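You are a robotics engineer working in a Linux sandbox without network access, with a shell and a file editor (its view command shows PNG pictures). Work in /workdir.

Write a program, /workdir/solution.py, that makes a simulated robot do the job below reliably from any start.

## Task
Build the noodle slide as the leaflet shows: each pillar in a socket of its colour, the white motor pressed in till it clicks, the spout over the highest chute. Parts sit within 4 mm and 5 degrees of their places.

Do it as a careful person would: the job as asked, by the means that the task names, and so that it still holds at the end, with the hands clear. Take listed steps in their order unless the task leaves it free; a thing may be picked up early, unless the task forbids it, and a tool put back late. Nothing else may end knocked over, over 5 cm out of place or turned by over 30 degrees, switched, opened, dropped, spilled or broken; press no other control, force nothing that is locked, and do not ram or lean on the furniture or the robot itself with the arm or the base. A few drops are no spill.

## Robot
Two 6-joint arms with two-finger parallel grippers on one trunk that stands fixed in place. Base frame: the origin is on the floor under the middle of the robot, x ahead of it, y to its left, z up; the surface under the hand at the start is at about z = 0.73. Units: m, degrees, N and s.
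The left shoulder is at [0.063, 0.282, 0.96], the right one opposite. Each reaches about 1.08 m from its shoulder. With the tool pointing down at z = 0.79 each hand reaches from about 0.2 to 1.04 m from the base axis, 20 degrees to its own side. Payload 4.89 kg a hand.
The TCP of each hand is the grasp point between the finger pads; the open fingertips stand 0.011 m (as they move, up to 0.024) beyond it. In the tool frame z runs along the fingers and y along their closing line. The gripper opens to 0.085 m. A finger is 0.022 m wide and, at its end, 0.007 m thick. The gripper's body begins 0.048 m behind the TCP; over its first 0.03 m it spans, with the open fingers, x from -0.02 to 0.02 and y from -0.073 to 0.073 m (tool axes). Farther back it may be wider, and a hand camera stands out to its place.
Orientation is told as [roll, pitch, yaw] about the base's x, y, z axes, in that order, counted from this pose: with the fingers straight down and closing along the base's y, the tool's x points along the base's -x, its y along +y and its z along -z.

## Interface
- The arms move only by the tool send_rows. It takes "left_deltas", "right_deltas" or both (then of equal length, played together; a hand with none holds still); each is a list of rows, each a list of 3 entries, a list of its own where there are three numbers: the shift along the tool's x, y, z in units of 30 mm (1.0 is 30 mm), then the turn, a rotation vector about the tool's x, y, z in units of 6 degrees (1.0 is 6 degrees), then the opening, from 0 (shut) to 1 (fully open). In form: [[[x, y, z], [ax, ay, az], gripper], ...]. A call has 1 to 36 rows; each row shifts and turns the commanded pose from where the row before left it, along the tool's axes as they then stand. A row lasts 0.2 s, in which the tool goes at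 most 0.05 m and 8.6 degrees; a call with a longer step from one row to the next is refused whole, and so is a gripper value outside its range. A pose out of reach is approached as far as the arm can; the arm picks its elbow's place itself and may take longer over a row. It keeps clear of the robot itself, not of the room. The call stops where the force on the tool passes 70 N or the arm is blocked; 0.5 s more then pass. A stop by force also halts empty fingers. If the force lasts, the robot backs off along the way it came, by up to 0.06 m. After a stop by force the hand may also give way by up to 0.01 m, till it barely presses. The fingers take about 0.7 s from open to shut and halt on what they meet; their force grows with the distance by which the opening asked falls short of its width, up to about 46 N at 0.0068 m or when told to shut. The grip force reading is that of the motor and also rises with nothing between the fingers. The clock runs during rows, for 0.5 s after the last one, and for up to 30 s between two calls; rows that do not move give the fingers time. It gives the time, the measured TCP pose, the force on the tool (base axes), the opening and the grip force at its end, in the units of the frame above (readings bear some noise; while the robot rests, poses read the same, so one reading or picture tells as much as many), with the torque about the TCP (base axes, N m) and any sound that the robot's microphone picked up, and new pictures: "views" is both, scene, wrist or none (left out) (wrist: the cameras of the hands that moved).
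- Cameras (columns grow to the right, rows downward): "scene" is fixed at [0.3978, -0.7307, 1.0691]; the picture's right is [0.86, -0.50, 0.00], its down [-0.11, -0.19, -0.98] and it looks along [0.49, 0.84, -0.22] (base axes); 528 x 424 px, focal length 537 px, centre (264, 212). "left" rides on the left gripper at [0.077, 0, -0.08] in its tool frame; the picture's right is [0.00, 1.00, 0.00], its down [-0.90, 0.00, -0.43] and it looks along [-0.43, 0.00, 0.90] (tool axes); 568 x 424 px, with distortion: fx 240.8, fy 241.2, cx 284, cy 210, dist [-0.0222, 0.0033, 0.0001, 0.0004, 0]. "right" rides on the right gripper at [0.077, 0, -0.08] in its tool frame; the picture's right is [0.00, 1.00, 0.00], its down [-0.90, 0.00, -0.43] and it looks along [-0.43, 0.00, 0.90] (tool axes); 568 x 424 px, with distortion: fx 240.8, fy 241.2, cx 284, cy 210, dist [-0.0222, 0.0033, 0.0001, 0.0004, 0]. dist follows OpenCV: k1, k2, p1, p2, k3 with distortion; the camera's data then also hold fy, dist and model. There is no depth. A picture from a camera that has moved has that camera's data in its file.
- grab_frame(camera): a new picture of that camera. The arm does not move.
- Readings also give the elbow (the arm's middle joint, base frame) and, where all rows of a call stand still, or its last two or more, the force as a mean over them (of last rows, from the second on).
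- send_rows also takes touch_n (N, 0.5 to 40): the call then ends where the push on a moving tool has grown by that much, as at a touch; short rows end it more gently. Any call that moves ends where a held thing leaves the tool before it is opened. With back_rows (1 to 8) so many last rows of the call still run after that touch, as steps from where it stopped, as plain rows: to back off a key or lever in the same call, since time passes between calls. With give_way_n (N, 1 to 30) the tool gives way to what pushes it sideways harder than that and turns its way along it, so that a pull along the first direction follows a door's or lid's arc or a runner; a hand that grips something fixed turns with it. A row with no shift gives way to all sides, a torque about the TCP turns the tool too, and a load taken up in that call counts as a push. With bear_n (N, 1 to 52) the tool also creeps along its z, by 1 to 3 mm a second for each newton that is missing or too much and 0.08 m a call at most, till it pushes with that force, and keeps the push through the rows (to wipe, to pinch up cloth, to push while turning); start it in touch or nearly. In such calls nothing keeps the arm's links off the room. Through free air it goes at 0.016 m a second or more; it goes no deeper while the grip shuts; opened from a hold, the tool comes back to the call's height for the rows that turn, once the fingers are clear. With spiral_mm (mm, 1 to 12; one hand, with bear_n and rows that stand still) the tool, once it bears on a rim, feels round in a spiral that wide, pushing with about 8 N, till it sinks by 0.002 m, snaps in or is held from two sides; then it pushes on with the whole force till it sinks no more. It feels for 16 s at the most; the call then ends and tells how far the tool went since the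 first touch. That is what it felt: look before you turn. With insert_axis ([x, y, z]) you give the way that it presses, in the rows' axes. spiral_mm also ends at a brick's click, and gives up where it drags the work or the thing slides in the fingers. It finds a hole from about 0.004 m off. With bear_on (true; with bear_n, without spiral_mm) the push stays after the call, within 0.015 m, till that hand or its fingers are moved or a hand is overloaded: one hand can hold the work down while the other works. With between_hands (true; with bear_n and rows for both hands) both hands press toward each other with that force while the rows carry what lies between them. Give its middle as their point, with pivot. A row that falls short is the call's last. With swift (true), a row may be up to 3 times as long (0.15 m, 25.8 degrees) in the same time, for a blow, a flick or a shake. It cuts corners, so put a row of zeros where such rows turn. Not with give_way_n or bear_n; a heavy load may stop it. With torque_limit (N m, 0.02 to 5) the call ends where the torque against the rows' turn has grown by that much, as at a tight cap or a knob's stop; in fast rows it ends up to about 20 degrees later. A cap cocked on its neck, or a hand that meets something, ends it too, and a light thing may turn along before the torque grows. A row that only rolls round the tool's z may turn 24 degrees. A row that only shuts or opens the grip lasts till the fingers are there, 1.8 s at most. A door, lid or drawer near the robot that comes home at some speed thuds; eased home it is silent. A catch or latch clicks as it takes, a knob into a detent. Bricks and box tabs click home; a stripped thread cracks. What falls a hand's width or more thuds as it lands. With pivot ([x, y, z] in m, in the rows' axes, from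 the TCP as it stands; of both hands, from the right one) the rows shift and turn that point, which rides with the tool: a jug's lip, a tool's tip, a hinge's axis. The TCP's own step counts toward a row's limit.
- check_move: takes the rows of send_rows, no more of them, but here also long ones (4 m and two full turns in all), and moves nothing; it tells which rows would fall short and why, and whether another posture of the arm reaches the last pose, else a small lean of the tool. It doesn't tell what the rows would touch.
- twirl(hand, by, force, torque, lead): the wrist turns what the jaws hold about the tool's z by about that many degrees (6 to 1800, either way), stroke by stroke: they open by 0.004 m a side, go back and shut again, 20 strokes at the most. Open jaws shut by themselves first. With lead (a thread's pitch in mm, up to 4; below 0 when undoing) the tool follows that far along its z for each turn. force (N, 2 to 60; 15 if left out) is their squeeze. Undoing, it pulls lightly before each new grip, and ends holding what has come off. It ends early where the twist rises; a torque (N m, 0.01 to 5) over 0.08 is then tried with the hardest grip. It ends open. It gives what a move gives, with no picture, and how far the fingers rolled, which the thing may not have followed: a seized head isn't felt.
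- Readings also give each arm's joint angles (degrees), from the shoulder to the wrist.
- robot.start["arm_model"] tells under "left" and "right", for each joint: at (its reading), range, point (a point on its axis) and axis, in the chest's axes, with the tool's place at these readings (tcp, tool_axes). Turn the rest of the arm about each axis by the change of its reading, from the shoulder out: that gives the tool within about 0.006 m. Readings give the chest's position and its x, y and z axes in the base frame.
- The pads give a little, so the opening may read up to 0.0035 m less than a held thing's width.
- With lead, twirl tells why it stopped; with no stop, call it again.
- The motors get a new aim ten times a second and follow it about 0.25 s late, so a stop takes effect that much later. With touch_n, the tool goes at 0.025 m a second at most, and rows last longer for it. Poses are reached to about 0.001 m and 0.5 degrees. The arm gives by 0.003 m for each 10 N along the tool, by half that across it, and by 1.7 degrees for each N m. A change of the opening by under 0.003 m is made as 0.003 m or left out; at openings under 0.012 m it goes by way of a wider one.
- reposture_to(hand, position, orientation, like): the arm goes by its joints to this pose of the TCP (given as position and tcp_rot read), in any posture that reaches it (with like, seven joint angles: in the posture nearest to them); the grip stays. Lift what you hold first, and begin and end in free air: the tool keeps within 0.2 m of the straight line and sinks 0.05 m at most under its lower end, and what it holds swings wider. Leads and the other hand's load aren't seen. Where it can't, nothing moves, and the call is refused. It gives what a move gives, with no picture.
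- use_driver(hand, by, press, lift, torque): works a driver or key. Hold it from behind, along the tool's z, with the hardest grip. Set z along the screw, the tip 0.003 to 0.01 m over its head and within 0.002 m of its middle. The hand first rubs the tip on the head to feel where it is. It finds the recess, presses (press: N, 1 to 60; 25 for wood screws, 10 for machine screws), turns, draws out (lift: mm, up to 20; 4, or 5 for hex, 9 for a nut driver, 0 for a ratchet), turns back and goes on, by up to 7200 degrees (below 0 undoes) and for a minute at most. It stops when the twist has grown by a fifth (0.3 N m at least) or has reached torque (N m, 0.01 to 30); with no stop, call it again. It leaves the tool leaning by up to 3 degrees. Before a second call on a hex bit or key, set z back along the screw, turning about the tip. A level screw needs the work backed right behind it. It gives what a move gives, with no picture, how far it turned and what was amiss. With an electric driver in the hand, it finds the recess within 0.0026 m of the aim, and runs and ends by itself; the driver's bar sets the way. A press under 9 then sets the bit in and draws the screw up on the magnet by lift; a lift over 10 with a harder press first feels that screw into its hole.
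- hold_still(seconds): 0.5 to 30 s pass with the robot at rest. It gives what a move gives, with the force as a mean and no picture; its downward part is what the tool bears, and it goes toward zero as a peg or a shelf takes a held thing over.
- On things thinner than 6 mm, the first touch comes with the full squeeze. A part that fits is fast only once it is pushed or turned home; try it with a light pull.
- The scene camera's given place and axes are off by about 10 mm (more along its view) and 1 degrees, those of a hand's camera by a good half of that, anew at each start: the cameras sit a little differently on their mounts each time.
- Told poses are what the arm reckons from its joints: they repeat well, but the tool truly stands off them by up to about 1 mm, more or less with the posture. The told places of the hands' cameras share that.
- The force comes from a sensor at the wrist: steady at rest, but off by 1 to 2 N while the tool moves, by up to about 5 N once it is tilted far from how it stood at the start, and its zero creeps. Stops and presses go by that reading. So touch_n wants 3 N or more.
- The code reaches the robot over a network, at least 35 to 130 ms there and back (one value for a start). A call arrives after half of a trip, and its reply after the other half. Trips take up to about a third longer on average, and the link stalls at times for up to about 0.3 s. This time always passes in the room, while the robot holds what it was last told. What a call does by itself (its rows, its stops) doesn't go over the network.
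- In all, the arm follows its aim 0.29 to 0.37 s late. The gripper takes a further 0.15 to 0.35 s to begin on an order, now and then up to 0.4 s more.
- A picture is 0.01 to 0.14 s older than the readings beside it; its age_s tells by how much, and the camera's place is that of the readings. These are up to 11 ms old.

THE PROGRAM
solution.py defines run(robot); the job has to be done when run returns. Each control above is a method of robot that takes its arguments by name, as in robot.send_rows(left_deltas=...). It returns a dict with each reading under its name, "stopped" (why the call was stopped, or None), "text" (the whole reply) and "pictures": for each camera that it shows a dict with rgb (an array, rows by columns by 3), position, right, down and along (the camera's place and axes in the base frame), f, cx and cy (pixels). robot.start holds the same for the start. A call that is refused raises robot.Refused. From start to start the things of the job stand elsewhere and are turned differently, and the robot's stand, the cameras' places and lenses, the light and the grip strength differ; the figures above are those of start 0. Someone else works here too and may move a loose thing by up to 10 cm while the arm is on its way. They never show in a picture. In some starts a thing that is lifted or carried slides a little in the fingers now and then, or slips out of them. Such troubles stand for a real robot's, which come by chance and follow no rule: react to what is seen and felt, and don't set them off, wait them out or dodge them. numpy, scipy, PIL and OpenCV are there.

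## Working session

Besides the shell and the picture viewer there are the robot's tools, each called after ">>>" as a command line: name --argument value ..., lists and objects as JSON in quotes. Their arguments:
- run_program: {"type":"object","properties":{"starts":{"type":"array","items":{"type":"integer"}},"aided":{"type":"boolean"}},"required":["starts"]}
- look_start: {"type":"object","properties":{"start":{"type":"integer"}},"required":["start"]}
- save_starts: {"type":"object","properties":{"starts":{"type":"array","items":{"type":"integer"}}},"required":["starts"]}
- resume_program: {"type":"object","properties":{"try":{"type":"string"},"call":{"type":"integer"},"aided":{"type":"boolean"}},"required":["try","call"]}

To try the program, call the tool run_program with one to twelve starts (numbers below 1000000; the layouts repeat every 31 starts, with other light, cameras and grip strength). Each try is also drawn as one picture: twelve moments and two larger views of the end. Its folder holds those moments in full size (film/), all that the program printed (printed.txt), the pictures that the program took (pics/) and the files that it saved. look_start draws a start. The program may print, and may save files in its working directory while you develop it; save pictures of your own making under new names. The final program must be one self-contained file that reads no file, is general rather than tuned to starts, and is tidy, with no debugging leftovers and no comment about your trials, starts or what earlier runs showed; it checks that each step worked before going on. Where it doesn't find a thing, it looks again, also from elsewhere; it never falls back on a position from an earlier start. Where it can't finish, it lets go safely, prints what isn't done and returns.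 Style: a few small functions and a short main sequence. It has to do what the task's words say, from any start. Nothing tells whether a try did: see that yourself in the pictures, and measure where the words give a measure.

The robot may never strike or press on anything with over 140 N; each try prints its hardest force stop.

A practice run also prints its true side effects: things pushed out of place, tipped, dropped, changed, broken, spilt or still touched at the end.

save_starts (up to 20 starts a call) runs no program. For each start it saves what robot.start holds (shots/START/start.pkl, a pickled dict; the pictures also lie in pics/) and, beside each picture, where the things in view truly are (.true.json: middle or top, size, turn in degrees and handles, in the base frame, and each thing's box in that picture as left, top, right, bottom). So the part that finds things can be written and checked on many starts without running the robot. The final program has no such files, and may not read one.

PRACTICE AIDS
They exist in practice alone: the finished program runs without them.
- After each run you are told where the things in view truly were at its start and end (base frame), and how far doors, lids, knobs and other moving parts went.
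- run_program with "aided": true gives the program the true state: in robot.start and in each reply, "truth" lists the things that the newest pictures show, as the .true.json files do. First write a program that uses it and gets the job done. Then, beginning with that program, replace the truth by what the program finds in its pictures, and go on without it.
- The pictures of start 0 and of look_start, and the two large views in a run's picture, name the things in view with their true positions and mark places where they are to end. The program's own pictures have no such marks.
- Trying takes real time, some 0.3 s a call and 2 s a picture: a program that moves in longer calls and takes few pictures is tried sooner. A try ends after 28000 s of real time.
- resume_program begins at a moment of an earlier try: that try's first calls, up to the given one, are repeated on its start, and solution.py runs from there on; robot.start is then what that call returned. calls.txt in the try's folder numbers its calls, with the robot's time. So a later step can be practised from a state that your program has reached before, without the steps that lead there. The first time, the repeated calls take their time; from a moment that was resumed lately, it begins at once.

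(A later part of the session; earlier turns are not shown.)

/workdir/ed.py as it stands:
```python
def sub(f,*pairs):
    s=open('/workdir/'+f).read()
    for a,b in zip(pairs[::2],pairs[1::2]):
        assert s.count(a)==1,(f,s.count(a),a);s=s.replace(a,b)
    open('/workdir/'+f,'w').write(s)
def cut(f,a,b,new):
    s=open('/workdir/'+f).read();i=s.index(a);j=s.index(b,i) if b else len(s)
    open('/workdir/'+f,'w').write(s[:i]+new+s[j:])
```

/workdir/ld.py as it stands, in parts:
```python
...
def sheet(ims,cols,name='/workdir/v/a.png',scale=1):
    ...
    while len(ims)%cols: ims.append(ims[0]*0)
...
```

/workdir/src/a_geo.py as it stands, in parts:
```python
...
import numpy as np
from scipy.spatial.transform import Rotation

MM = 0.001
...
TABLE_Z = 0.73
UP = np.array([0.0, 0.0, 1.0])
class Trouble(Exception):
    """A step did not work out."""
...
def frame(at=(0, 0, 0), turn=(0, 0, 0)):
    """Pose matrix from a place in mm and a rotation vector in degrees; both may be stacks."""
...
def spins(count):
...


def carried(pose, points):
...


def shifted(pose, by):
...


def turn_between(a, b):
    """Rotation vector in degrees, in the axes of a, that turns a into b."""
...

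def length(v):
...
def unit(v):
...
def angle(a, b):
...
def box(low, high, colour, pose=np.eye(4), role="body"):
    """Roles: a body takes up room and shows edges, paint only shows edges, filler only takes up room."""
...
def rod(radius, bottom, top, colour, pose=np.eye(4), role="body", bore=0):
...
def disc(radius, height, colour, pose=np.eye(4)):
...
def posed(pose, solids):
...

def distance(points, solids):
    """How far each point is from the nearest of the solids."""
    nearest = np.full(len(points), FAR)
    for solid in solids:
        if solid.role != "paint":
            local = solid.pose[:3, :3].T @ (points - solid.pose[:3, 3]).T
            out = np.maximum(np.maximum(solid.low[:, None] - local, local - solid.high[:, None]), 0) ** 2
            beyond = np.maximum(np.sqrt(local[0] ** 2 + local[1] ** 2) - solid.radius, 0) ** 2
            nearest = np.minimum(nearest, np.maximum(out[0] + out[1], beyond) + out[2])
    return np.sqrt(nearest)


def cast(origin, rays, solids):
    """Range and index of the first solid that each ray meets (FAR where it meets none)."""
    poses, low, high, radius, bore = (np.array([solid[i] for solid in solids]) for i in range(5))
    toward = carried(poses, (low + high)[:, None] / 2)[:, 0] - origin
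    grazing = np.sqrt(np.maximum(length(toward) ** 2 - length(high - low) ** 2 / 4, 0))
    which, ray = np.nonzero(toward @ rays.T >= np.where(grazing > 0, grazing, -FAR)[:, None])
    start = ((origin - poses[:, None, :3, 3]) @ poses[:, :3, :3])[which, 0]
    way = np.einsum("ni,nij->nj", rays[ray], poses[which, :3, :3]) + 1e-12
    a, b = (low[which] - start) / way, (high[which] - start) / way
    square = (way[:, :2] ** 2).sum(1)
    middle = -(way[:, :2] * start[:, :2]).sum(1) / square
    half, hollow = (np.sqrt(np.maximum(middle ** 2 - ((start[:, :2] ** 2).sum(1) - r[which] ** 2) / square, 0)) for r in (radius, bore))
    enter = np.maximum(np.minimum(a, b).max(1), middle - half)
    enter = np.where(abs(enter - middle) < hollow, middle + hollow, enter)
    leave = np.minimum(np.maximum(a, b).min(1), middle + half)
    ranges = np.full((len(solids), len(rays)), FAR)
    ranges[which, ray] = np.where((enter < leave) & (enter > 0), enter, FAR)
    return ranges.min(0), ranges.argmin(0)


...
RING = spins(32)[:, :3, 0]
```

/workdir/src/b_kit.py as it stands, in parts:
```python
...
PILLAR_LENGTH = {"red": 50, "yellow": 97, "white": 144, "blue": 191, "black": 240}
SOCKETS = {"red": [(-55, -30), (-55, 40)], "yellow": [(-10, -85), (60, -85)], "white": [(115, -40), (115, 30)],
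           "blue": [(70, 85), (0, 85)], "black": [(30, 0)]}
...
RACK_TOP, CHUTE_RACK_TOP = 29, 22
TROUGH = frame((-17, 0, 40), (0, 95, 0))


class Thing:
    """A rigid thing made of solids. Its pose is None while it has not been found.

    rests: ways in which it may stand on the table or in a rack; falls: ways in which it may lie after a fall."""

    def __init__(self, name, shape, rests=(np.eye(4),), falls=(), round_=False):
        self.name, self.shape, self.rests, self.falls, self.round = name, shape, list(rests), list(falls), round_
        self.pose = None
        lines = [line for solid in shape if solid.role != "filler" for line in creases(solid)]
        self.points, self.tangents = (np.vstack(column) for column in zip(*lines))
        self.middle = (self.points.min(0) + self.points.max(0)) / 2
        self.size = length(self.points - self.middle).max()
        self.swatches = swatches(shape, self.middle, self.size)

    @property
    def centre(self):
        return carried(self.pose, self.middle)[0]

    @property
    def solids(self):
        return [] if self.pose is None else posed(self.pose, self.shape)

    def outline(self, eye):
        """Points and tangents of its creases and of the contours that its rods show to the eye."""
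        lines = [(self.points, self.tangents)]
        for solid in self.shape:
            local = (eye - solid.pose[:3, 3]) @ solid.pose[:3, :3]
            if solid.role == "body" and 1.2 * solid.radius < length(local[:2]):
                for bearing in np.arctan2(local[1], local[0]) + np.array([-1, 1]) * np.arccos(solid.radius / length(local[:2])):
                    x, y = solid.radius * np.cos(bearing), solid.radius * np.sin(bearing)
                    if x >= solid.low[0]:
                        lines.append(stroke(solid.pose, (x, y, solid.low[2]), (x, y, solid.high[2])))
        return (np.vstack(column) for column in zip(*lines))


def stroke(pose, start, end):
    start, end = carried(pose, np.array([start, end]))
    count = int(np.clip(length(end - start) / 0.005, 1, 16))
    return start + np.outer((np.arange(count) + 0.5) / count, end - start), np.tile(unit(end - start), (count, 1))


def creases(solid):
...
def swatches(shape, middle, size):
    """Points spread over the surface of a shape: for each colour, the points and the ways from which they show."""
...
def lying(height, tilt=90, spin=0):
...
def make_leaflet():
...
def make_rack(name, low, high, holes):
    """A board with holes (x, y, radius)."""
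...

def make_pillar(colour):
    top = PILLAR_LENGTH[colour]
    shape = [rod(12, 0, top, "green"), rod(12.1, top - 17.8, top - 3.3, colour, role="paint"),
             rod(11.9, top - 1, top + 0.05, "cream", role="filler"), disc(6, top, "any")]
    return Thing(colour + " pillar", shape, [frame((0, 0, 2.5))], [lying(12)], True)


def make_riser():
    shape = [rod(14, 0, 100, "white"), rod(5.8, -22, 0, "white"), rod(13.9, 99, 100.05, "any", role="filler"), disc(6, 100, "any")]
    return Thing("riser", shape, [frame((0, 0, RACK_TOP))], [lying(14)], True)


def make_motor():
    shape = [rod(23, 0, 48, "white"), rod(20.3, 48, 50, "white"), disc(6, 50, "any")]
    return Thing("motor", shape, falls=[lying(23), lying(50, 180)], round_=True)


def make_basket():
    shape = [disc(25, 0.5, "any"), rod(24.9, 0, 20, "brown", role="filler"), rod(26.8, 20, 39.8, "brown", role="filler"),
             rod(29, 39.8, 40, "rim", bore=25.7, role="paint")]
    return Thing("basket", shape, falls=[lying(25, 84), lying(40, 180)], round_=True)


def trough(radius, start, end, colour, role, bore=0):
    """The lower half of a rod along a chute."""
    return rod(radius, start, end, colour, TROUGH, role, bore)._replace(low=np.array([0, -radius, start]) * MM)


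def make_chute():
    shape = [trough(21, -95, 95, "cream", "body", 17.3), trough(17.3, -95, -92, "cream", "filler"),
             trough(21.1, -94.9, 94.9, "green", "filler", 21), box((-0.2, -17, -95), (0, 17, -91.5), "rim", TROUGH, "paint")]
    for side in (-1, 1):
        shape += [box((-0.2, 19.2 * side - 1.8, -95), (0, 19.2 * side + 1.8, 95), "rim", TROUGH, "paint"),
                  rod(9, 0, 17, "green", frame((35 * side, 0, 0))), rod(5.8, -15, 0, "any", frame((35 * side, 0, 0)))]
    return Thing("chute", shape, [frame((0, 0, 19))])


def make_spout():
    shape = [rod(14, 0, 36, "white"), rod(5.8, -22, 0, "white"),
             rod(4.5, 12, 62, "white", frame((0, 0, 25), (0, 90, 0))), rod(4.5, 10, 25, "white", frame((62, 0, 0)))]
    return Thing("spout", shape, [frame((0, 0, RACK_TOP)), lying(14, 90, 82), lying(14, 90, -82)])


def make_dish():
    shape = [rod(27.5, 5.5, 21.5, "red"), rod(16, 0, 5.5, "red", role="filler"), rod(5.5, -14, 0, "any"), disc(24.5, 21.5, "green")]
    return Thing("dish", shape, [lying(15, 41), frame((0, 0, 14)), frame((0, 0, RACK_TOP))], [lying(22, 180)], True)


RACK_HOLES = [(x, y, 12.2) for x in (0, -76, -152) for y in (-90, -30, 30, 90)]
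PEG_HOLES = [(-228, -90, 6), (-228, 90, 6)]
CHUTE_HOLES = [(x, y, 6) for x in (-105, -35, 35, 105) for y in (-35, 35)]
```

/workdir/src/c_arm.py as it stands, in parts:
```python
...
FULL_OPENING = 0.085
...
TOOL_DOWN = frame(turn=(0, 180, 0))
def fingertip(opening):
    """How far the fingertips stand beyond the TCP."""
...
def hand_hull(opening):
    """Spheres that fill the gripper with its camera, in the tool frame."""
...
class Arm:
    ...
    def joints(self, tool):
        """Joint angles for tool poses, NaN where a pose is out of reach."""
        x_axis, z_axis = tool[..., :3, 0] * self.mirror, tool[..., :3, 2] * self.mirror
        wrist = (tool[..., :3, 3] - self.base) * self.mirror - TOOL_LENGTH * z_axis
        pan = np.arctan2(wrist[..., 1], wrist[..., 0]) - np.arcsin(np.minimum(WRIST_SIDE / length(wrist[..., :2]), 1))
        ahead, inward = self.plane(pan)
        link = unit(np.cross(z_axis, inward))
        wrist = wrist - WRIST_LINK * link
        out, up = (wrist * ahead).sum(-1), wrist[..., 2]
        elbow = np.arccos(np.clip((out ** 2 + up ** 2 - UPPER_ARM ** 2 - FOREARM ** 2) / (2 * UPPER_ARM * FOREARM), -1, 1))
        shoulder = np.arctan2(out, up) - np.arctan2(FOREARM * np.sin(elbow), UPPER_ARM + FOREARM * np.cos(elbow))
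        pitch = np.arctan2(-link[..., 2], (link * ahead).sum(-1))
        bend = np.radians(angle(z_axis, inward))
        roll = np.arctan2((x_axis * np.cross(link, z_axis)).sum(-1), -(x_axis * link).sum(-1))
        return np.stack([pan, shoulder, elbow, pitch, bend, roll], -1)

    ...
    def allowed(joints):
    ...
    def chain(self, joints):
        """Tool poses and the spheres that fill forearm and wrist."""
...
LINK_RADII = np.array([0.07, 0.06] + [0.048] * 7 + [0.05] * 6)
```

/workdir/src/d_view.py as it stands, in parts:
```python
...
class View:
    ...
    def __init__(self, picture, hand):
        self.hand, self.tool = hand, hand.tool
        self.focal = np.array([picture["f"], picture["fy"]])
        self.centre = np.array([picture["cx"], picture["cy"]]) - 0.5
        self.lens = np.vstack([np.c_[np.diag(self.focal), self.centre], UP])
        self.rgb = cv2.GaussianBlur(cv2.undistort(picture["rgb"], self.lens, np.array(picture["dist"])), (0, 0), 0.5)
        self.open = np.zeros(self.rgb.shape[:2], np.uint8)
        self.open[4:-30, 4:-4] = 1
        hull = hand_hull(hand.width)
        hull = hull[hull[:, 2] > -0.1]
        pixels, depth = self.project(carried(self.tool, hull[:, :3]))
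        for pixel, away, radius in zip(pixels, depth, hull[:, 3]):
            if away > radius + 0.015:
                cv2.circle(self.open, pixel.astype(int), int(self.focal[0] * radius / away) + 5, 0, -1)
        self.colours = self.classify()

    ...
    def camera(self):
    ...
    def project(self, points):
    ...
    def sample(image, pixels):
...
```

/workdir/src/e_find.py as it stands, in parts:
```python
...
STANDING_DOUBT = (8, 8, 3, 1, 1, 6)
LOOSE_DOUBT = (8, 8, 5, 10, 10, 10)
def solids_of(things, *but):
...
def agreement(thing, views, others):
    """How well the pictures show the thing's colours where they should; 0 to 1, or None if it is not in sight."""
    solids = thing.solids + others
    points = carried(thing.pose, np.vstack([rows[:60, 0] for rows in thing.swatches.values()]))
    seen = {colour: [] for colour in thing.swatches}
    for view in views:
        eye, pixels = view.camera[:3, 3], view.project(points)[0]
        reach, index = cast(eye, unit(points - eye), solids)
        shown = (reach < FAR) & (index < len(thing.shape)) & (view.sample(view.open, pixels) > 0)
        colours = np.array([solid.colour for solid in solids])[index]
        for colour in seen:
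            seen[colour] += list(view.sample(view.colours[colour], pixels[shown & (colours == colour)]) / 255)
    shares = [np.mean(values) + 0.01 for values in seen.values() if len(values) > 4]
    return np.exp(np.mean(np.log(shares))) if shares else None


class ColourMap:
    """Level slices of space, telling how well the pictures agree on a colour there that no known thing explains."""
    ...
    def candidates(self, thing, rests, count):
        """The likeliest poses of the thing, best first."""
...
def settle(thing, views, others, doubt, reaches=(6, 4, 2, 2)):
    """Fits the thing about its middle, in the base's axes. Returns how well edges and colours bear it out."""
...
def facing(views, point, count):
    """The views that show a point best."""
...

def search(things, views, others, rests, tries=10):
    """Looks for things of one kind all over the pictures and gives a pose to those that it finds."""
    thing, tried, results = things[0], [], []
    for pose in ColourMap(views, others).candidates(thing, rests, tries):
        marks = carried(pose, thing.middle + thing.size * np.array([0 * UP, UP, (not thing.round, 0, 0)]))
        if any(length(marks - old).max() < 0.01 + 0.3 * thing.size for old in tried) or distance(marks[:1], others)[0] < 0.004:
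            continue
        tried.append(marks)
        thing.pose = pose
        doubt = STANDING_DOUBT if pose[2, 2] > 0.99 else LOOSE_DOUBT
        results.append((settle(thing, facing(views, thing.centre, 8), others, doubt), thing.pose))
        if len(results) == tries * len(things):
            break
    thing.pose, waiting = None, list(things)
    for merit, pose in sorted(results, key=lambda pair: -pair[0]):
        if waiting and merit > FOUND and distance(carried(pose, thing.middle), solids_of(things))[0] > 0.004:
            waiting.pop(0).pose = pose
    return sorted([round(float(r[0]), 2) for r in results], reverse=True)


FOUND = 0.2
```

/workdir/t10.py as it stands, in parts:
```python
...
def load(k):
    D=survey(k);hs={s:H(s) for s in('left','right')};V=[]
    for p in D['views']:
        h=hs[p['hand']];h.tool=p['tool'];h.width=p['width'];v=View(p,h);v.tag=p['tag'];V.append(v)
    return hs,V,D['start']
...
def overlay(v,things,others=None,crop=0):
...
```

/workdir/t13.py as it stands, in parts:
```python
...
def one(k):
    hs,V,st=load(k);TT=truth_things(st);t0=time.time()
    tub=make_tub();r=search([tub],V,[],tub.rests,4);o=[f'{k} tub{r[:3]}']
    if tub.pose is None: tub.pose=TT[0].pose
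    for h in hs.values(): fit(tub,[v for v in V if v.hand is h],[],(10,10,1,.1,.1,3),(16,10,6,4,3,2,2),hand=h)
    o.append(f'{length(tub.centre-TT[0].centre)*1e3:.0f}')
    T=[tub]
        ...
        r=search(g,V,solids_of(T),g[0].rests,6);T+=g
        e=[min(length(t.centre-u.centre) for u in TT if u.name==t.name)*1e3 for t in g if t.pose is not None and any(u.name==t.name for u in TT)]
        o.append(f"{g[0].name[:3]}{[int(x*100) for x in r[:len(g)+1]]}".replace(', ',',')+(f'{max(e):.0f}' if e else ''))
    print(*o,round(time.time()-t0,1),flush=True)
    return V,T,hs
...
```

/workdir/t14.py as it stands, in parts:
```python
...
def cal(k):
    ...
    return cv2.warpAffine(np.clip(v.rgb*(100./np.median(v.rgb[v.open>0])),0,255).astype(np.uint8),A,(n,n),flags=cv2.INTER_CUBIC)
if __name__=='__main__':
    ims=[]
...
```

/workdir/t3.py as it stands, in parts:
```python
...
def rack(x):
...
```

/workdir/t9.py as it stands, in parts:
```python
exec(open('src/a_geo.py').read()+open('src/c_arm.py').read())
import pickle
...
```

```bash
cd /workdir; python - <<'E'
from ed import *
cut('src/a_geo.py','def distance','def cast','''def distance(points, solids, up_to=0.12):
    """How far each point is from the nearest of the solids, as far as that is under the given length."""
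    flat = points.reshape(-1, 3)
    nearest, low, high = np.full(len(flat), up_to ** 2), flat.min(0) - up_to, flat.max(0) + up_to
    order = np.argsort(flat[:, 2])
    x, y, z = flat[order].T.copy()
    for solid in solids:
        middle = solid.pose[:3] @ np.append((solid.low + solid.high) / 2, 1)
        extent = abs(solid.pose[:3, :3]) @ (solid.high - solid.low) / 2
        if solid.role != "paint" and (middle - extent < high).all() and (middle + extent > low).all():
            count = np.searchsorted(z, middle[2] + extent[2] + up_to)
            near = np.flatnonzero((abs(x[:count] - middle[0]) < extent[0] + up_to) & (abs(y[:count] - middle[1]) < extent[1] + up_to))
            local = solid.pose[:3, :3].T @ (np.stack([x[near], y[near], z[near]]) - solid.pose[:3, 3:])
            out = np.maximum(np.maximum(solid.low[:, None] - local, local - solid.high[:, None]), 0) ** 2
            beyond = np.maximum(np.sqrt(local[0] ** 2 + local[1] ** 2) - solid.radius, 0) ** 2
            nearest[order[near]] = np.minimum(nearest[order[near]], np.maximum(out[0] + out[1], beyond) + out[2])
    return np.sqrt(nearest).reshape(points.shape[:-1])


def clearance(centres, radii, solids, up_to=0.04):
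    """For each set of spheres, the least gap to the solids."""
    gaps = np.full(len(centres), up_to)
    for group in (radii < 0.011, radii >= 0.011):
        if group.any() and len(centres):
            apart = distance(centres[:, group], solids, up_to + radii[group].max())
            gaps = np.minimum(gaps, (apart - radii[group]).min(1))
    return gaps


''')
cut('src/b_kit.py','class Thing','    def outline','''class Thing:
    """A rigid thing made of solids. Its pose is None while it has not been found; it moves with its carrier.

    rests are the ways in which it may stand on the table or in a rack, falls those in which it may lie after a fall."""

    def __init__(self, name, shape, rests=(np.eye(4),), falls=(), round_=False):
        self.name, self.shape, self.rests, self.falls, self.round = name, shape, list(rests), list(falls), round_
        self.carrier = self.local = None
        lines = [line for solid in shape if solid.role != "filler" for line in creases(solid)]
        self.points, self.tangents = (np.vstack(column) for column in zip(*lines))
        self.middle = (self.points.min(0) + self.points.max(0)) / 2
        self.size = length(self.points - self.middle).max()
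        self.swatches = swatches(shape, self.middle, self.size)

    @property
    def pose(self):
        if self.carrier is None:
            return self.local
        return None if self.carrier.pose is None else self.carrier.pose @ self.local

    @pose.setter
    def pose(self, pose):
        if pose is None:
            self.carrier = None
        self.local = pose if self.carrier is None else np.linalg.inv(self.carrier.pose) @ pose

    def ride(self, carrier):
        pose, self.carrier = self.pose, carrier
        self.pose = pose

    @property
    def centre(self):
        return carried(self.pose, self.middle)[0]

    @property
    def solids(self):
        return [] if self.pose is None else posed(self.pose, self.shape)

''')
sub('src/b_kit.py','def stroke(','''class Part(Thing):
    """A thing to be built in: how wide it is between the fingers, how deep it goes into its seat, how to grip it."""

    def __init__(self, name, shape, width, depth, grips, squeeze=FULL_OPENING, **ways):
        super().__init__(name, shape, **ways)
        self.width, self.depth, self.grasp = width * MM, depth * MM, max(width * MM - squeeze, 0)
        self.opening = self.width + 0.018
        back = frame((0, 0, -fingertip(self.width) / MM))
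        self.grips, self.grip_costs = np.array([pose @ back for pose, _ in grips]), np.array([cost for _, cost in grips])
        self.hull = np.vstack([skin(solid) for solid in shape if solid.role != "paint"])


def grips_about(anchor, tilts, insets, spins_=(0,), cost=0):
    """Poses of the fingertips, with their costs: leaning about the closing line, and reaching past the anchor."""
    return [(frame(anchor, (0, 0, spin)) @ frame(turn=(0, side * tilt, 0)) @ TOOL_DOWN @ frame((0, 0, inset)),
             cost + (tilt / 35) ** 2 + (max(insets) - inset) / 8)
            for spin in spins_ for tilt in tilts for side in ((-1, 1) if tilt else (1,)) for inset in insets]


def skin(solid):
    """Small spheres all over a rod."""
    ring = np.clip(solid.radius * RING[::4], solid.low, solid.high) * (1, 1, 0)
    heights = np.linspace(solid.low[2], solid.high[2], int(np.ceil((solid.high[2] - solid.low[2]) / 0.025)) + 1)
    points = carried(solid.pose, np.vstack([ring + z * UP for z in heights]))
    return np.c_[points, np.full(len(points), MM)]


def stroke(''')
cut('src/b_kit.py','def make_pillar','def trough','''def make_pillar(colour):
    top = PILLAR_LENGTH[colour]
    shape = [rod(12, 0, top, "green"), rod(12.1, top - 17.8, top - 3.3, colour, role="paint"),
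             rod(11.9, top - 1, top + 0.05, "cream", role="filler"), disc(6, top, "any")]
    grips = grips_about((0, 0, top - 11), TILTS, (4, 10, 16))
    return Part(colour + " pillar", shape, 24, 20, grips, rests=[frame((0, 0, 2.5))], falls=[lying(12)], round_=True)


def make_riser():
    shape = [rod(14, 0, 100, "white"), rod(5.8, -22, 0, "white"), rod(13.9, 99, 100.05, "any", role="filler"), disc(6, 100, "any")]
    grips = grips_about((0, 0, 88), TILTS, (4, 10, 16))
    return Part("riser", shape, 28, 22, grips, rests=[frame((0, 0, RACK_TOP))], falls=[lying(14)], round_=True)


def make_motor():
    shape = [rod(23, 0, 48, "white"), rod(20.3, 48, 50, "white"), disc(6, 50, "any")]
    grips = grips_about((0, 0, 37), TILTS, (4, 9, 14))
    return Part("motor", shape, 46, 8, grips, falls=[lying(23), lying(50, 180)], round_=True)


def make_basket():
    shape = [disc(25, 0.5, "any"), rod(24.9, 0, 20, "brown", role="filler"), rod(26.8, 20, 39.8, "brown", role="filler"),
             rod(29, 39.8, 40, "rim", bore=25.7)]
    grips = grips_about((0, 0, 37), TILTS, (7, 11, 15))
    return Part("basket", shape, 58, 4, grips, squeeze=0.004, falls=[lying(25, 84), lying(40, 180)], round_=True)


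''')
sub('src/b_kit.py','    return Thing("chute", shape, [frame((0, 0, 19))])','''    grips = [grip for along in (-45, 0, 45) for grip in
             grips_about((along - 14, 0, 40 - 0.087 * along), TILTS[:-1], (9, 15), (0, 180), abs(along) / 25)]
    return Part("chute", shape, 42, 15, grips, rests=[frame((0, 0, 19))])''',
'    return Thing("spout", shape, [frame((0, 0, RACK_TOP)), lying(14, 90, 82), lying(14, 90, -82)])','''    grips = grips_about((0, 0, 24), TILTS[:3], (10, 15), (0, 180))
    for tilt, height, inset in ((40, -3, -3.5), (50, 1.5, 0), (60, 4.2, 1.5), (75, 6.3, 6), (90, 7, 9)):
        grips += grips_about((0, 0, height), [tilt], [inset], (-98, -82, 82, 98))
    return Part("spout", shape, 28, 22, grips, rests=[frame((0, 0, RACK_TOP)), lying(14, 90, 82), lying(14, 90, -82)])''',
'    return Thing("dish", shape, [lying(15, 41), frame((0, 0, 14)), frame((0, 0, RACK_TOP))], [lying(22, 180)], True)','''    rests = [lying(15, 41), frame((0, 0, 14)), frame((0, 0, RACK_TOP))]
    return Part("dish", shape, 56, 14, grips_about((0, 0, 14), TILTS, (6, 12)), rests=rests, falls=[lying(22, 180)], round_=True)''',
'TROUGH = frame','TILTS = (0, 15, 30, 45, 60)\nTROUGH = frame')
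import os
os.rename('src/c_arm.py','src/b_arm.py');os.rename('src/b_kit.py','src/c_kit.py')
sub('src/b_arm.py','NaN where a pose is out of reach','with the elbow stretched where a pose is out of reach')
E
cat > src/f_plan.py <<'E'


# ---------------------------------------------------------------- planning

TABLE = box((350, -1000, 0), (1600, 1000, TABLE_Z / MM), "board", role="filler")
HOVER, LIFT = 0.06, 0.014


def backed(tools, by):
    return shifted(tools, -by * tools[..., :3, 2])


def room(arm, joints, hull, solids, up_to=0.04):
    """The least gap between the solids and the hand or arm, for each set of joint angles."""
    tools, links = arm.chain(joints)
    centres = np.concatenate([carried(tools, hull[:, :3]), links], 1)
    return clearance(centres, np.append(hull[:, 3], LINK_RADII + 0.01), solids, up_to)


def guarded_hull(opening):
    """The hand's hull, wider by a margin that grows from the fingertips back."""
    hull = hand_hull(opening)
    hull[:, 3] += np.clip((-0.008 - hull[:, 2]) * 0.08, 0, 0.007)
    return hull


def grip_costs(arm, part, poses, grips, solids):
    """The cost of taking the part from each of the poses, or leaving it there, with each grip; inf where that can't be."""
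    tools = (poses[:, None] @ grips).reshape(-1, 4, 4)
    raised = shifted(tools, (part.depth + LIFT) * UP)
    stages = [(tools, part.opening), (tools, part.width), (raised, part.width),
              (backed(tools, HOVER), part.opening), (backed(tools, HOVER / 2), part.opening)]
    joints = arm.joints(np.array([tools_ for tools_, _ in stages]))
    alive = np.flatnonzero(arm.allowed(joints).all(0) & (np.ptp(joints, axis=0).max(1) < 0.8))
    gaps = np.full(len(tools), 0.012)
    for (_, opening), stage in zip(stages, joints):
        gaps[alive] = np.minimum(gaps[alive], room(arm, stage[alive], guarded_hull(opening), solids, 0.012))
        alive = alive[gaps[alive] > 0.0005]
    elbow, bend, roll = joints[..., 2].min(0), joints[0, :, 4], joints[0, :, 5]
    strain = 3 * np.maximum(1 - elbow / 0.6, 0) + 0.5 * np.cos(bend) ** 2 + 0.15 * roll ** 2 + 2 * (1 + tools[:, 2, 2])
    costs = np.full(len(tools), np.inf)
    costs[alive] = (strain + 3 * (1 - gaps / 0.012) ** 2)[alive]
    return costs.reshape(len(poses), len(grips))


def leg(arm, start, end):
    """Joint angles from start to end, in steps of a third of what the tool may do in a row."""
    tools = arm.chain(np.linspace(start, end, 9))[0]
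    steps = max(length(np.diff(tools[:, :3, 3], axis=0)).max() / 0.015, length(turn_between(tools[:-1], tools[1:])).max() / 2.6)
    return np.linspace(start, end, int(8 * steps) + 2)


def stepping_stones(arm, ends, dice):
    """Joint angles of the two ends of a way, of poses above them and of others high over the table."""
    tools = [shifted(tool, rise * UP + pull * unit((arm.base - tool[:3, 3]) * (1, 1, 0)))
             for tool in ends for rise in (0.04, 0.09, 0.15, 0.22, 0.3) for pull in (0, 0.25 * rise, 0.7 * rise)]
    tools += [backed(tool, by) for tool in ends for by in (0.05, 0.12)]
    for _ in range(16):
        tool = ends[dice.integers(2)] @ frame(turn=dice.normal(0, 15, 3))
        tool[:3, 3] = dice.uniform((0.45, -0.4, 0.95), (0.85, 0.5, 1.3))
        tools.append(tool)
    joints = arm.joints(np.array(tools))
    return np.vstack([arm.joints(np.array(ends)), joints[arm.allowed(joints)]])


def route(arm, start, goal, hull, solids, dice):
    """Tool poses, one for each row, along a short way with room to spare."""
    nodes = stepping_stones(arm, [start, goal], dice)
    gaps = room(arm, nodes, hull, solids)
    least = min(0.002, gaps[:2].min() - 0.001)
    nodes = nodes[gaps > least]
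    costs = 0.15 + length((nodes[:, None] - nodes) * (1, 1, 0.6, 0.4, 0.4, 0.2))
    legs = {}
    while True:
        spent, before = dijkstra(costs, indices=1, return_predecessors=True)
        if np.isinf(spent[0]):
            raise Trouble("no free way for the arm")
        path = [0]
        while path[-1] != 1:
            path.append(before[path[-1]])
        pairs = list(zip(path, path[1:]))
        fresh = [pair for pair in pairs if pair not in legs]
        if not fresh:
            break
        for a, b in fresh:
            joints = leg(arm, nodes[a], nodes[b])
            gaps = room(arm, joints, hull, solids)
            costs[a, b] = costs[b, a] = costs[a, b] + 0.12 * ((1 - gaps / 0.04) ** 2).sum() if gaps.min() > least else np.inf
            legs[a, b], legs[b, a] = (joints, gaps), (joints[::-1], gaps[::-1])
    poses = []
    for joints, gaps in (legs[pair] for pair in pairs):
        index = 0
        while index < len(joints) - 1:
            index = min(index + int(np.clip(gaps[index:index + 5].min() / 0.009, 1, 3)), len(joints) - 1)
            poses.append(arm.chain(joints[index])[0])
        poses += poses[-1:] * (1 if gaps[-1] > 0.03 else 2)
    return poses


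def viewpoints(point, away):
    """Camera poses from which a point shows above the fingers."""
    leans = [np.eye(4)] + [spin @ frame(turn=(0, lean, 0)) for lean in (18, 36, 54) for spin in spins(10)]
    aimed = np.array([lean @ TOOL_DOWN @ frame((0, 0, -share * away / MM)) for share in (1, 1.3, 1.7) for lean in leans])
    return shifted(aimed[:, None] @ spins(12) @ frame(turn=(-12, 0, 0)), point)


def view_costs(hand, cameras, points, blinds, earlier):
    """How poor each camera pose is for seeing the points anew. Also gives the joint angles."""
    point, eyes = points.mean(0), cameras[:, 0, :3, 3]
    hidden = [np.mean(cast(eye, unit(points - eye), blinds)[0] < length(points - eye) - 0.003) for eye in eyes]
    away = length(eyes - point)
    costs = (6 * np.array(hidden) + 3 * np.log(away / away.min()) + (angle(eyes - point, UP) / 50) ** 2)[:, None]
    tools = cameras @ np.linalg.inv(hand.mount)
    for view in earlier:
        if view.sample(view.open, view.project(point)[0]):
            same_side = np.exp(-(angle(eyes - point, view.camera[:3, 3] - point) / 25) ** 2)
            same_turn = np.exp(-(angle(tools[..., :3, 1], view.tool[:3, 1]) / 55) ** 2) * (view.hand is hand)
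            costs = costs + 2 * (same_side[:, None] + same_turn) * min(1, 1.3 * away.min() / length(view.camera[:3, 3] - point)) ** 2
    joints = hand.arm.joints(tools)
    costs = costs + length((joints - hand.arm.joints(hand.pose)) * (1, 1, 0.6, 0.6, 0.6, 0.3)) + 2 * (1 + tools[..., 2, 2])
    return np.where(hand.arm.allowed(joints) & (joints[..., 2] > 0.3), costs, np.inf).ravel(), joints.reshape(-1, 6)
E
sed -i 's/^from scipy.spatial.transform import Rotation/from scipy.sparse.csgraph import dijkstra\n&/' src/a_geo.py
sed -i 's/hand, hand.tool$/hand, hand.pose/' src/d_view.py; sed -i "s/h.tool=p\['tool'\]/h.pose=p['tool']/" t10.py
python - <<'E'
from ed import *
cut('src/e_find.py','def search','FOUND = 0.2','''def search(things, views, others, rests, tries=8):
    """Looks all over the pictures for things of one kind, and gives a pose to each one that it finds."""
    for thing in things:
        known = others + solids_of(things)
        tried, best = [], (FOUND, None)
        for pose in ColourMap(views, known).candidates(thing, rests, tries):
            marks = carried(pose, thing.middle + thing.size * np.array([0 * UP, UP, (not thing.round, 0, 0)]))
            if distance(marks[0], known) < 0.004 or any(length(marks - old).max() < 0.01 + 0.2 * thing.size for old in tried):
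                continue
            tried.append(marks)
            thing.pose = pose
            merit = settle(thing, facing(views, thing.centre, 6), known, STANDING_DOUBT if pose[2, 2] > 0.99 else LOOSE_DOUBT)
            if merit > best[0] and distance(thing.centre, known) > 0.004:
                best = merit, thing.pose
            if len(tried) == tries:
                break
        thing.merit, thing.pose = best
        if thing.pose is None:
            return


def find_rack(rack, holes, feet, views, others):
    """Puts the rack where most of its holes lie under the feet of the parts and its edges show best."""
    holes, options = np.array(holes) * (MM, MM, 0), {}
    for (a, b), (p, q) in itertools.product(itertools.combinations(feet, 2), itertools.permutations(holes, 2)):
        if abs(length((b - a)[:2]) - length(q - p)) < 0.005:
            pose = frame(turn=np.degrees(np.arctan2(*(b - a)[1::-1]) - np.arctan2(*(q - p)[1::-1])) * UP)
            pose = shifted(pose, ((a + b) / 2 - carried(pose, (p + q) / 2)[0]) * (1, 1, 0) + TABLE_Z * UP)
            misses = length((carried(pose, holes)[:, None] - feet)[..., :2])
            key = tuple(np.where(misses.min(0) < 0.008, misses.argmin(0), -1))
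            options[key] = min(options.get(key, (np.inf,)), (np.minimum(misses.min(0), 0.008).sum(), pose), key=lambda pair: pair[0])
    best = FOUND, None
    for _, pose in sorted(options.values(), key=lambda pair: pair[0])[:6]:
        rack.pose = pose
        merit = settle(rack, facing(views, rack.centre, 8), others, (4, 4, 1, 0.1, 0.1, 2))
        best = max(best, (merit, rack.pose), key=lambda pair: pair[0])
    rack.merit, rack.pose = best


''')
sub('src/e_find.py','''    solids = thing.solids + others
    points = carried(thing.pose, np.vstack([rows[:60, 0] for''','''    if not thing.swatches:
        return 1.0
    solids = thing.solids + others
    points = carried(thing.pose, np.vstack([rows[:60, 0] for''','FOUND = 0.2','FOUND = 0.17')
E
python build.py -
cat > t15.py <<'E'
from t14 import *
import sys
def one(k):
    V,TT=cal(k);t0=time.time();T=[TT[0]];o=[k]
    for g in [[make_leaflet()]]+[[make_pillar(c) for _ in SOCKETS[c]] for c in('black','blue','white','yellow')]+[[make_dish()],[make_pillar('red') for _ in 'ab'],[make_chute() for _ in range(4)],[make_riser(),make_riser()],[make_motor()],[make_basket()],[make_spout()]]:
        search(g,V,solids_of(T),g[0].rests);T+=g
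        e=[min(length(t.centre-u.centre) for u in TT if u.name==t.name)*1e3 for t in g if t.pose is not None and any(u.name==t.name for u in TT)]
        if g[0].name[:3] in('lea','red','chu','spo'):o.append(f"{g[0].name[:3]}{[int(t.merit*100) if t.pose is not None else 0 for t in g]}".replace(', ',',')+(f'{max(e):.0f}' if e else ''))
    r1=make_rack('rack',(-254,-115,0),(26,115,29),RACK_HOLES+PEG_HOLES);r2=make_rack('crack',(-130,-75,0),(130,75,22),CHUTE_HOLES)
    find_rack(r1,RACK_HOLES,np.array([t.pose[:3,3] for t in T if t.pose is not None and t.name.endswith(('pillar','riser'))]),V,solids_of(T))
    find_rack(r2,CHUTE_HOLES,np.vstack([carried(t.pose,np.array([[-.035,0,0],[.035,0,0]])) for t in T if t.pose is not None and t.name=='chute']),V,solids_of(T))
    T+=[r1,r2];print(*o,round(r1.merit,2),round(r2.merit,2),round(time.time()-t0,1),flush=True)
    pickle.dump([(t.name,t.pose) for t in T],open(f'v/lay{k}.pkl','wb'))
    return V,T
if __name__=='__main__':
  for k in map(int,sys.argv[1:]): V,T=one(k)
  sheet([overlay(V[i],T[-2:],solids_of(T)) for i in(2,3,5,11,12,13)],3)
E
python t15.py 0 1 2 3 4 5 9 > o1.txt & python t15.py 12 13 17 23 29 30 19 > o2.txt; wait; cat o1.txt o2.txt
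```

```text
0 lea[42] red[53,48]2 chu[46,50,50,27]12 spo[51] 0.68 0.53 8.3
1 lea[51] red[47,46]1 chu[54,49,45,43]3 spo[57] 0.71 0.44 8.1
2 lea[64] red[43,35]3 chu[23,22,34,27]20 spo[43] 0.64 0.23 7.9
3 lea[54] red[0,0] chu[44,41,43,42]4 spo[47] 0.66 0.59 8.2
4 lea[73] red[46,36]2 chu[38,44,37,21]60 spo[47] 0.68 0.29 7.3
5 lea[27] red[30,0]4 chu[40,26,26,0]22 spo[49] 0.59 0.24 7.5
9 lea[63] red[44,44]2 chu[58,49,47,43]3 spo[32] 0.75 0.69 6.7
12 lea[0] red[38,28]5 chu[54,47,35,36]6 spo[37] 0.75 0.56 8.1
13 lea[48] red[21,18]7 chu[45,43,46,46]5 spo[50] 0.73 0.69 7.9
17 lea[57] red[44,26]1 chu[37,26,25,23]5 spo[42] 0.65 0.5 7.9
23 lea[60] red[45,28]4 chu[34,49,34,19]15 spo[53] 0.73 0.43 8.4
29 lea[51] red[19,19]13 chu[44,44,43,42]5 spo[62] 0.74 0.64 6.9
30 lea[60] red[45,17]12 chu[55,54,52,30]3 spo[50] 0.69 0.52 7.0
19 lea[67] red[49,39]1 chu[45,20,37,0]7 spo[48] 0.7 0.64 6.7
```

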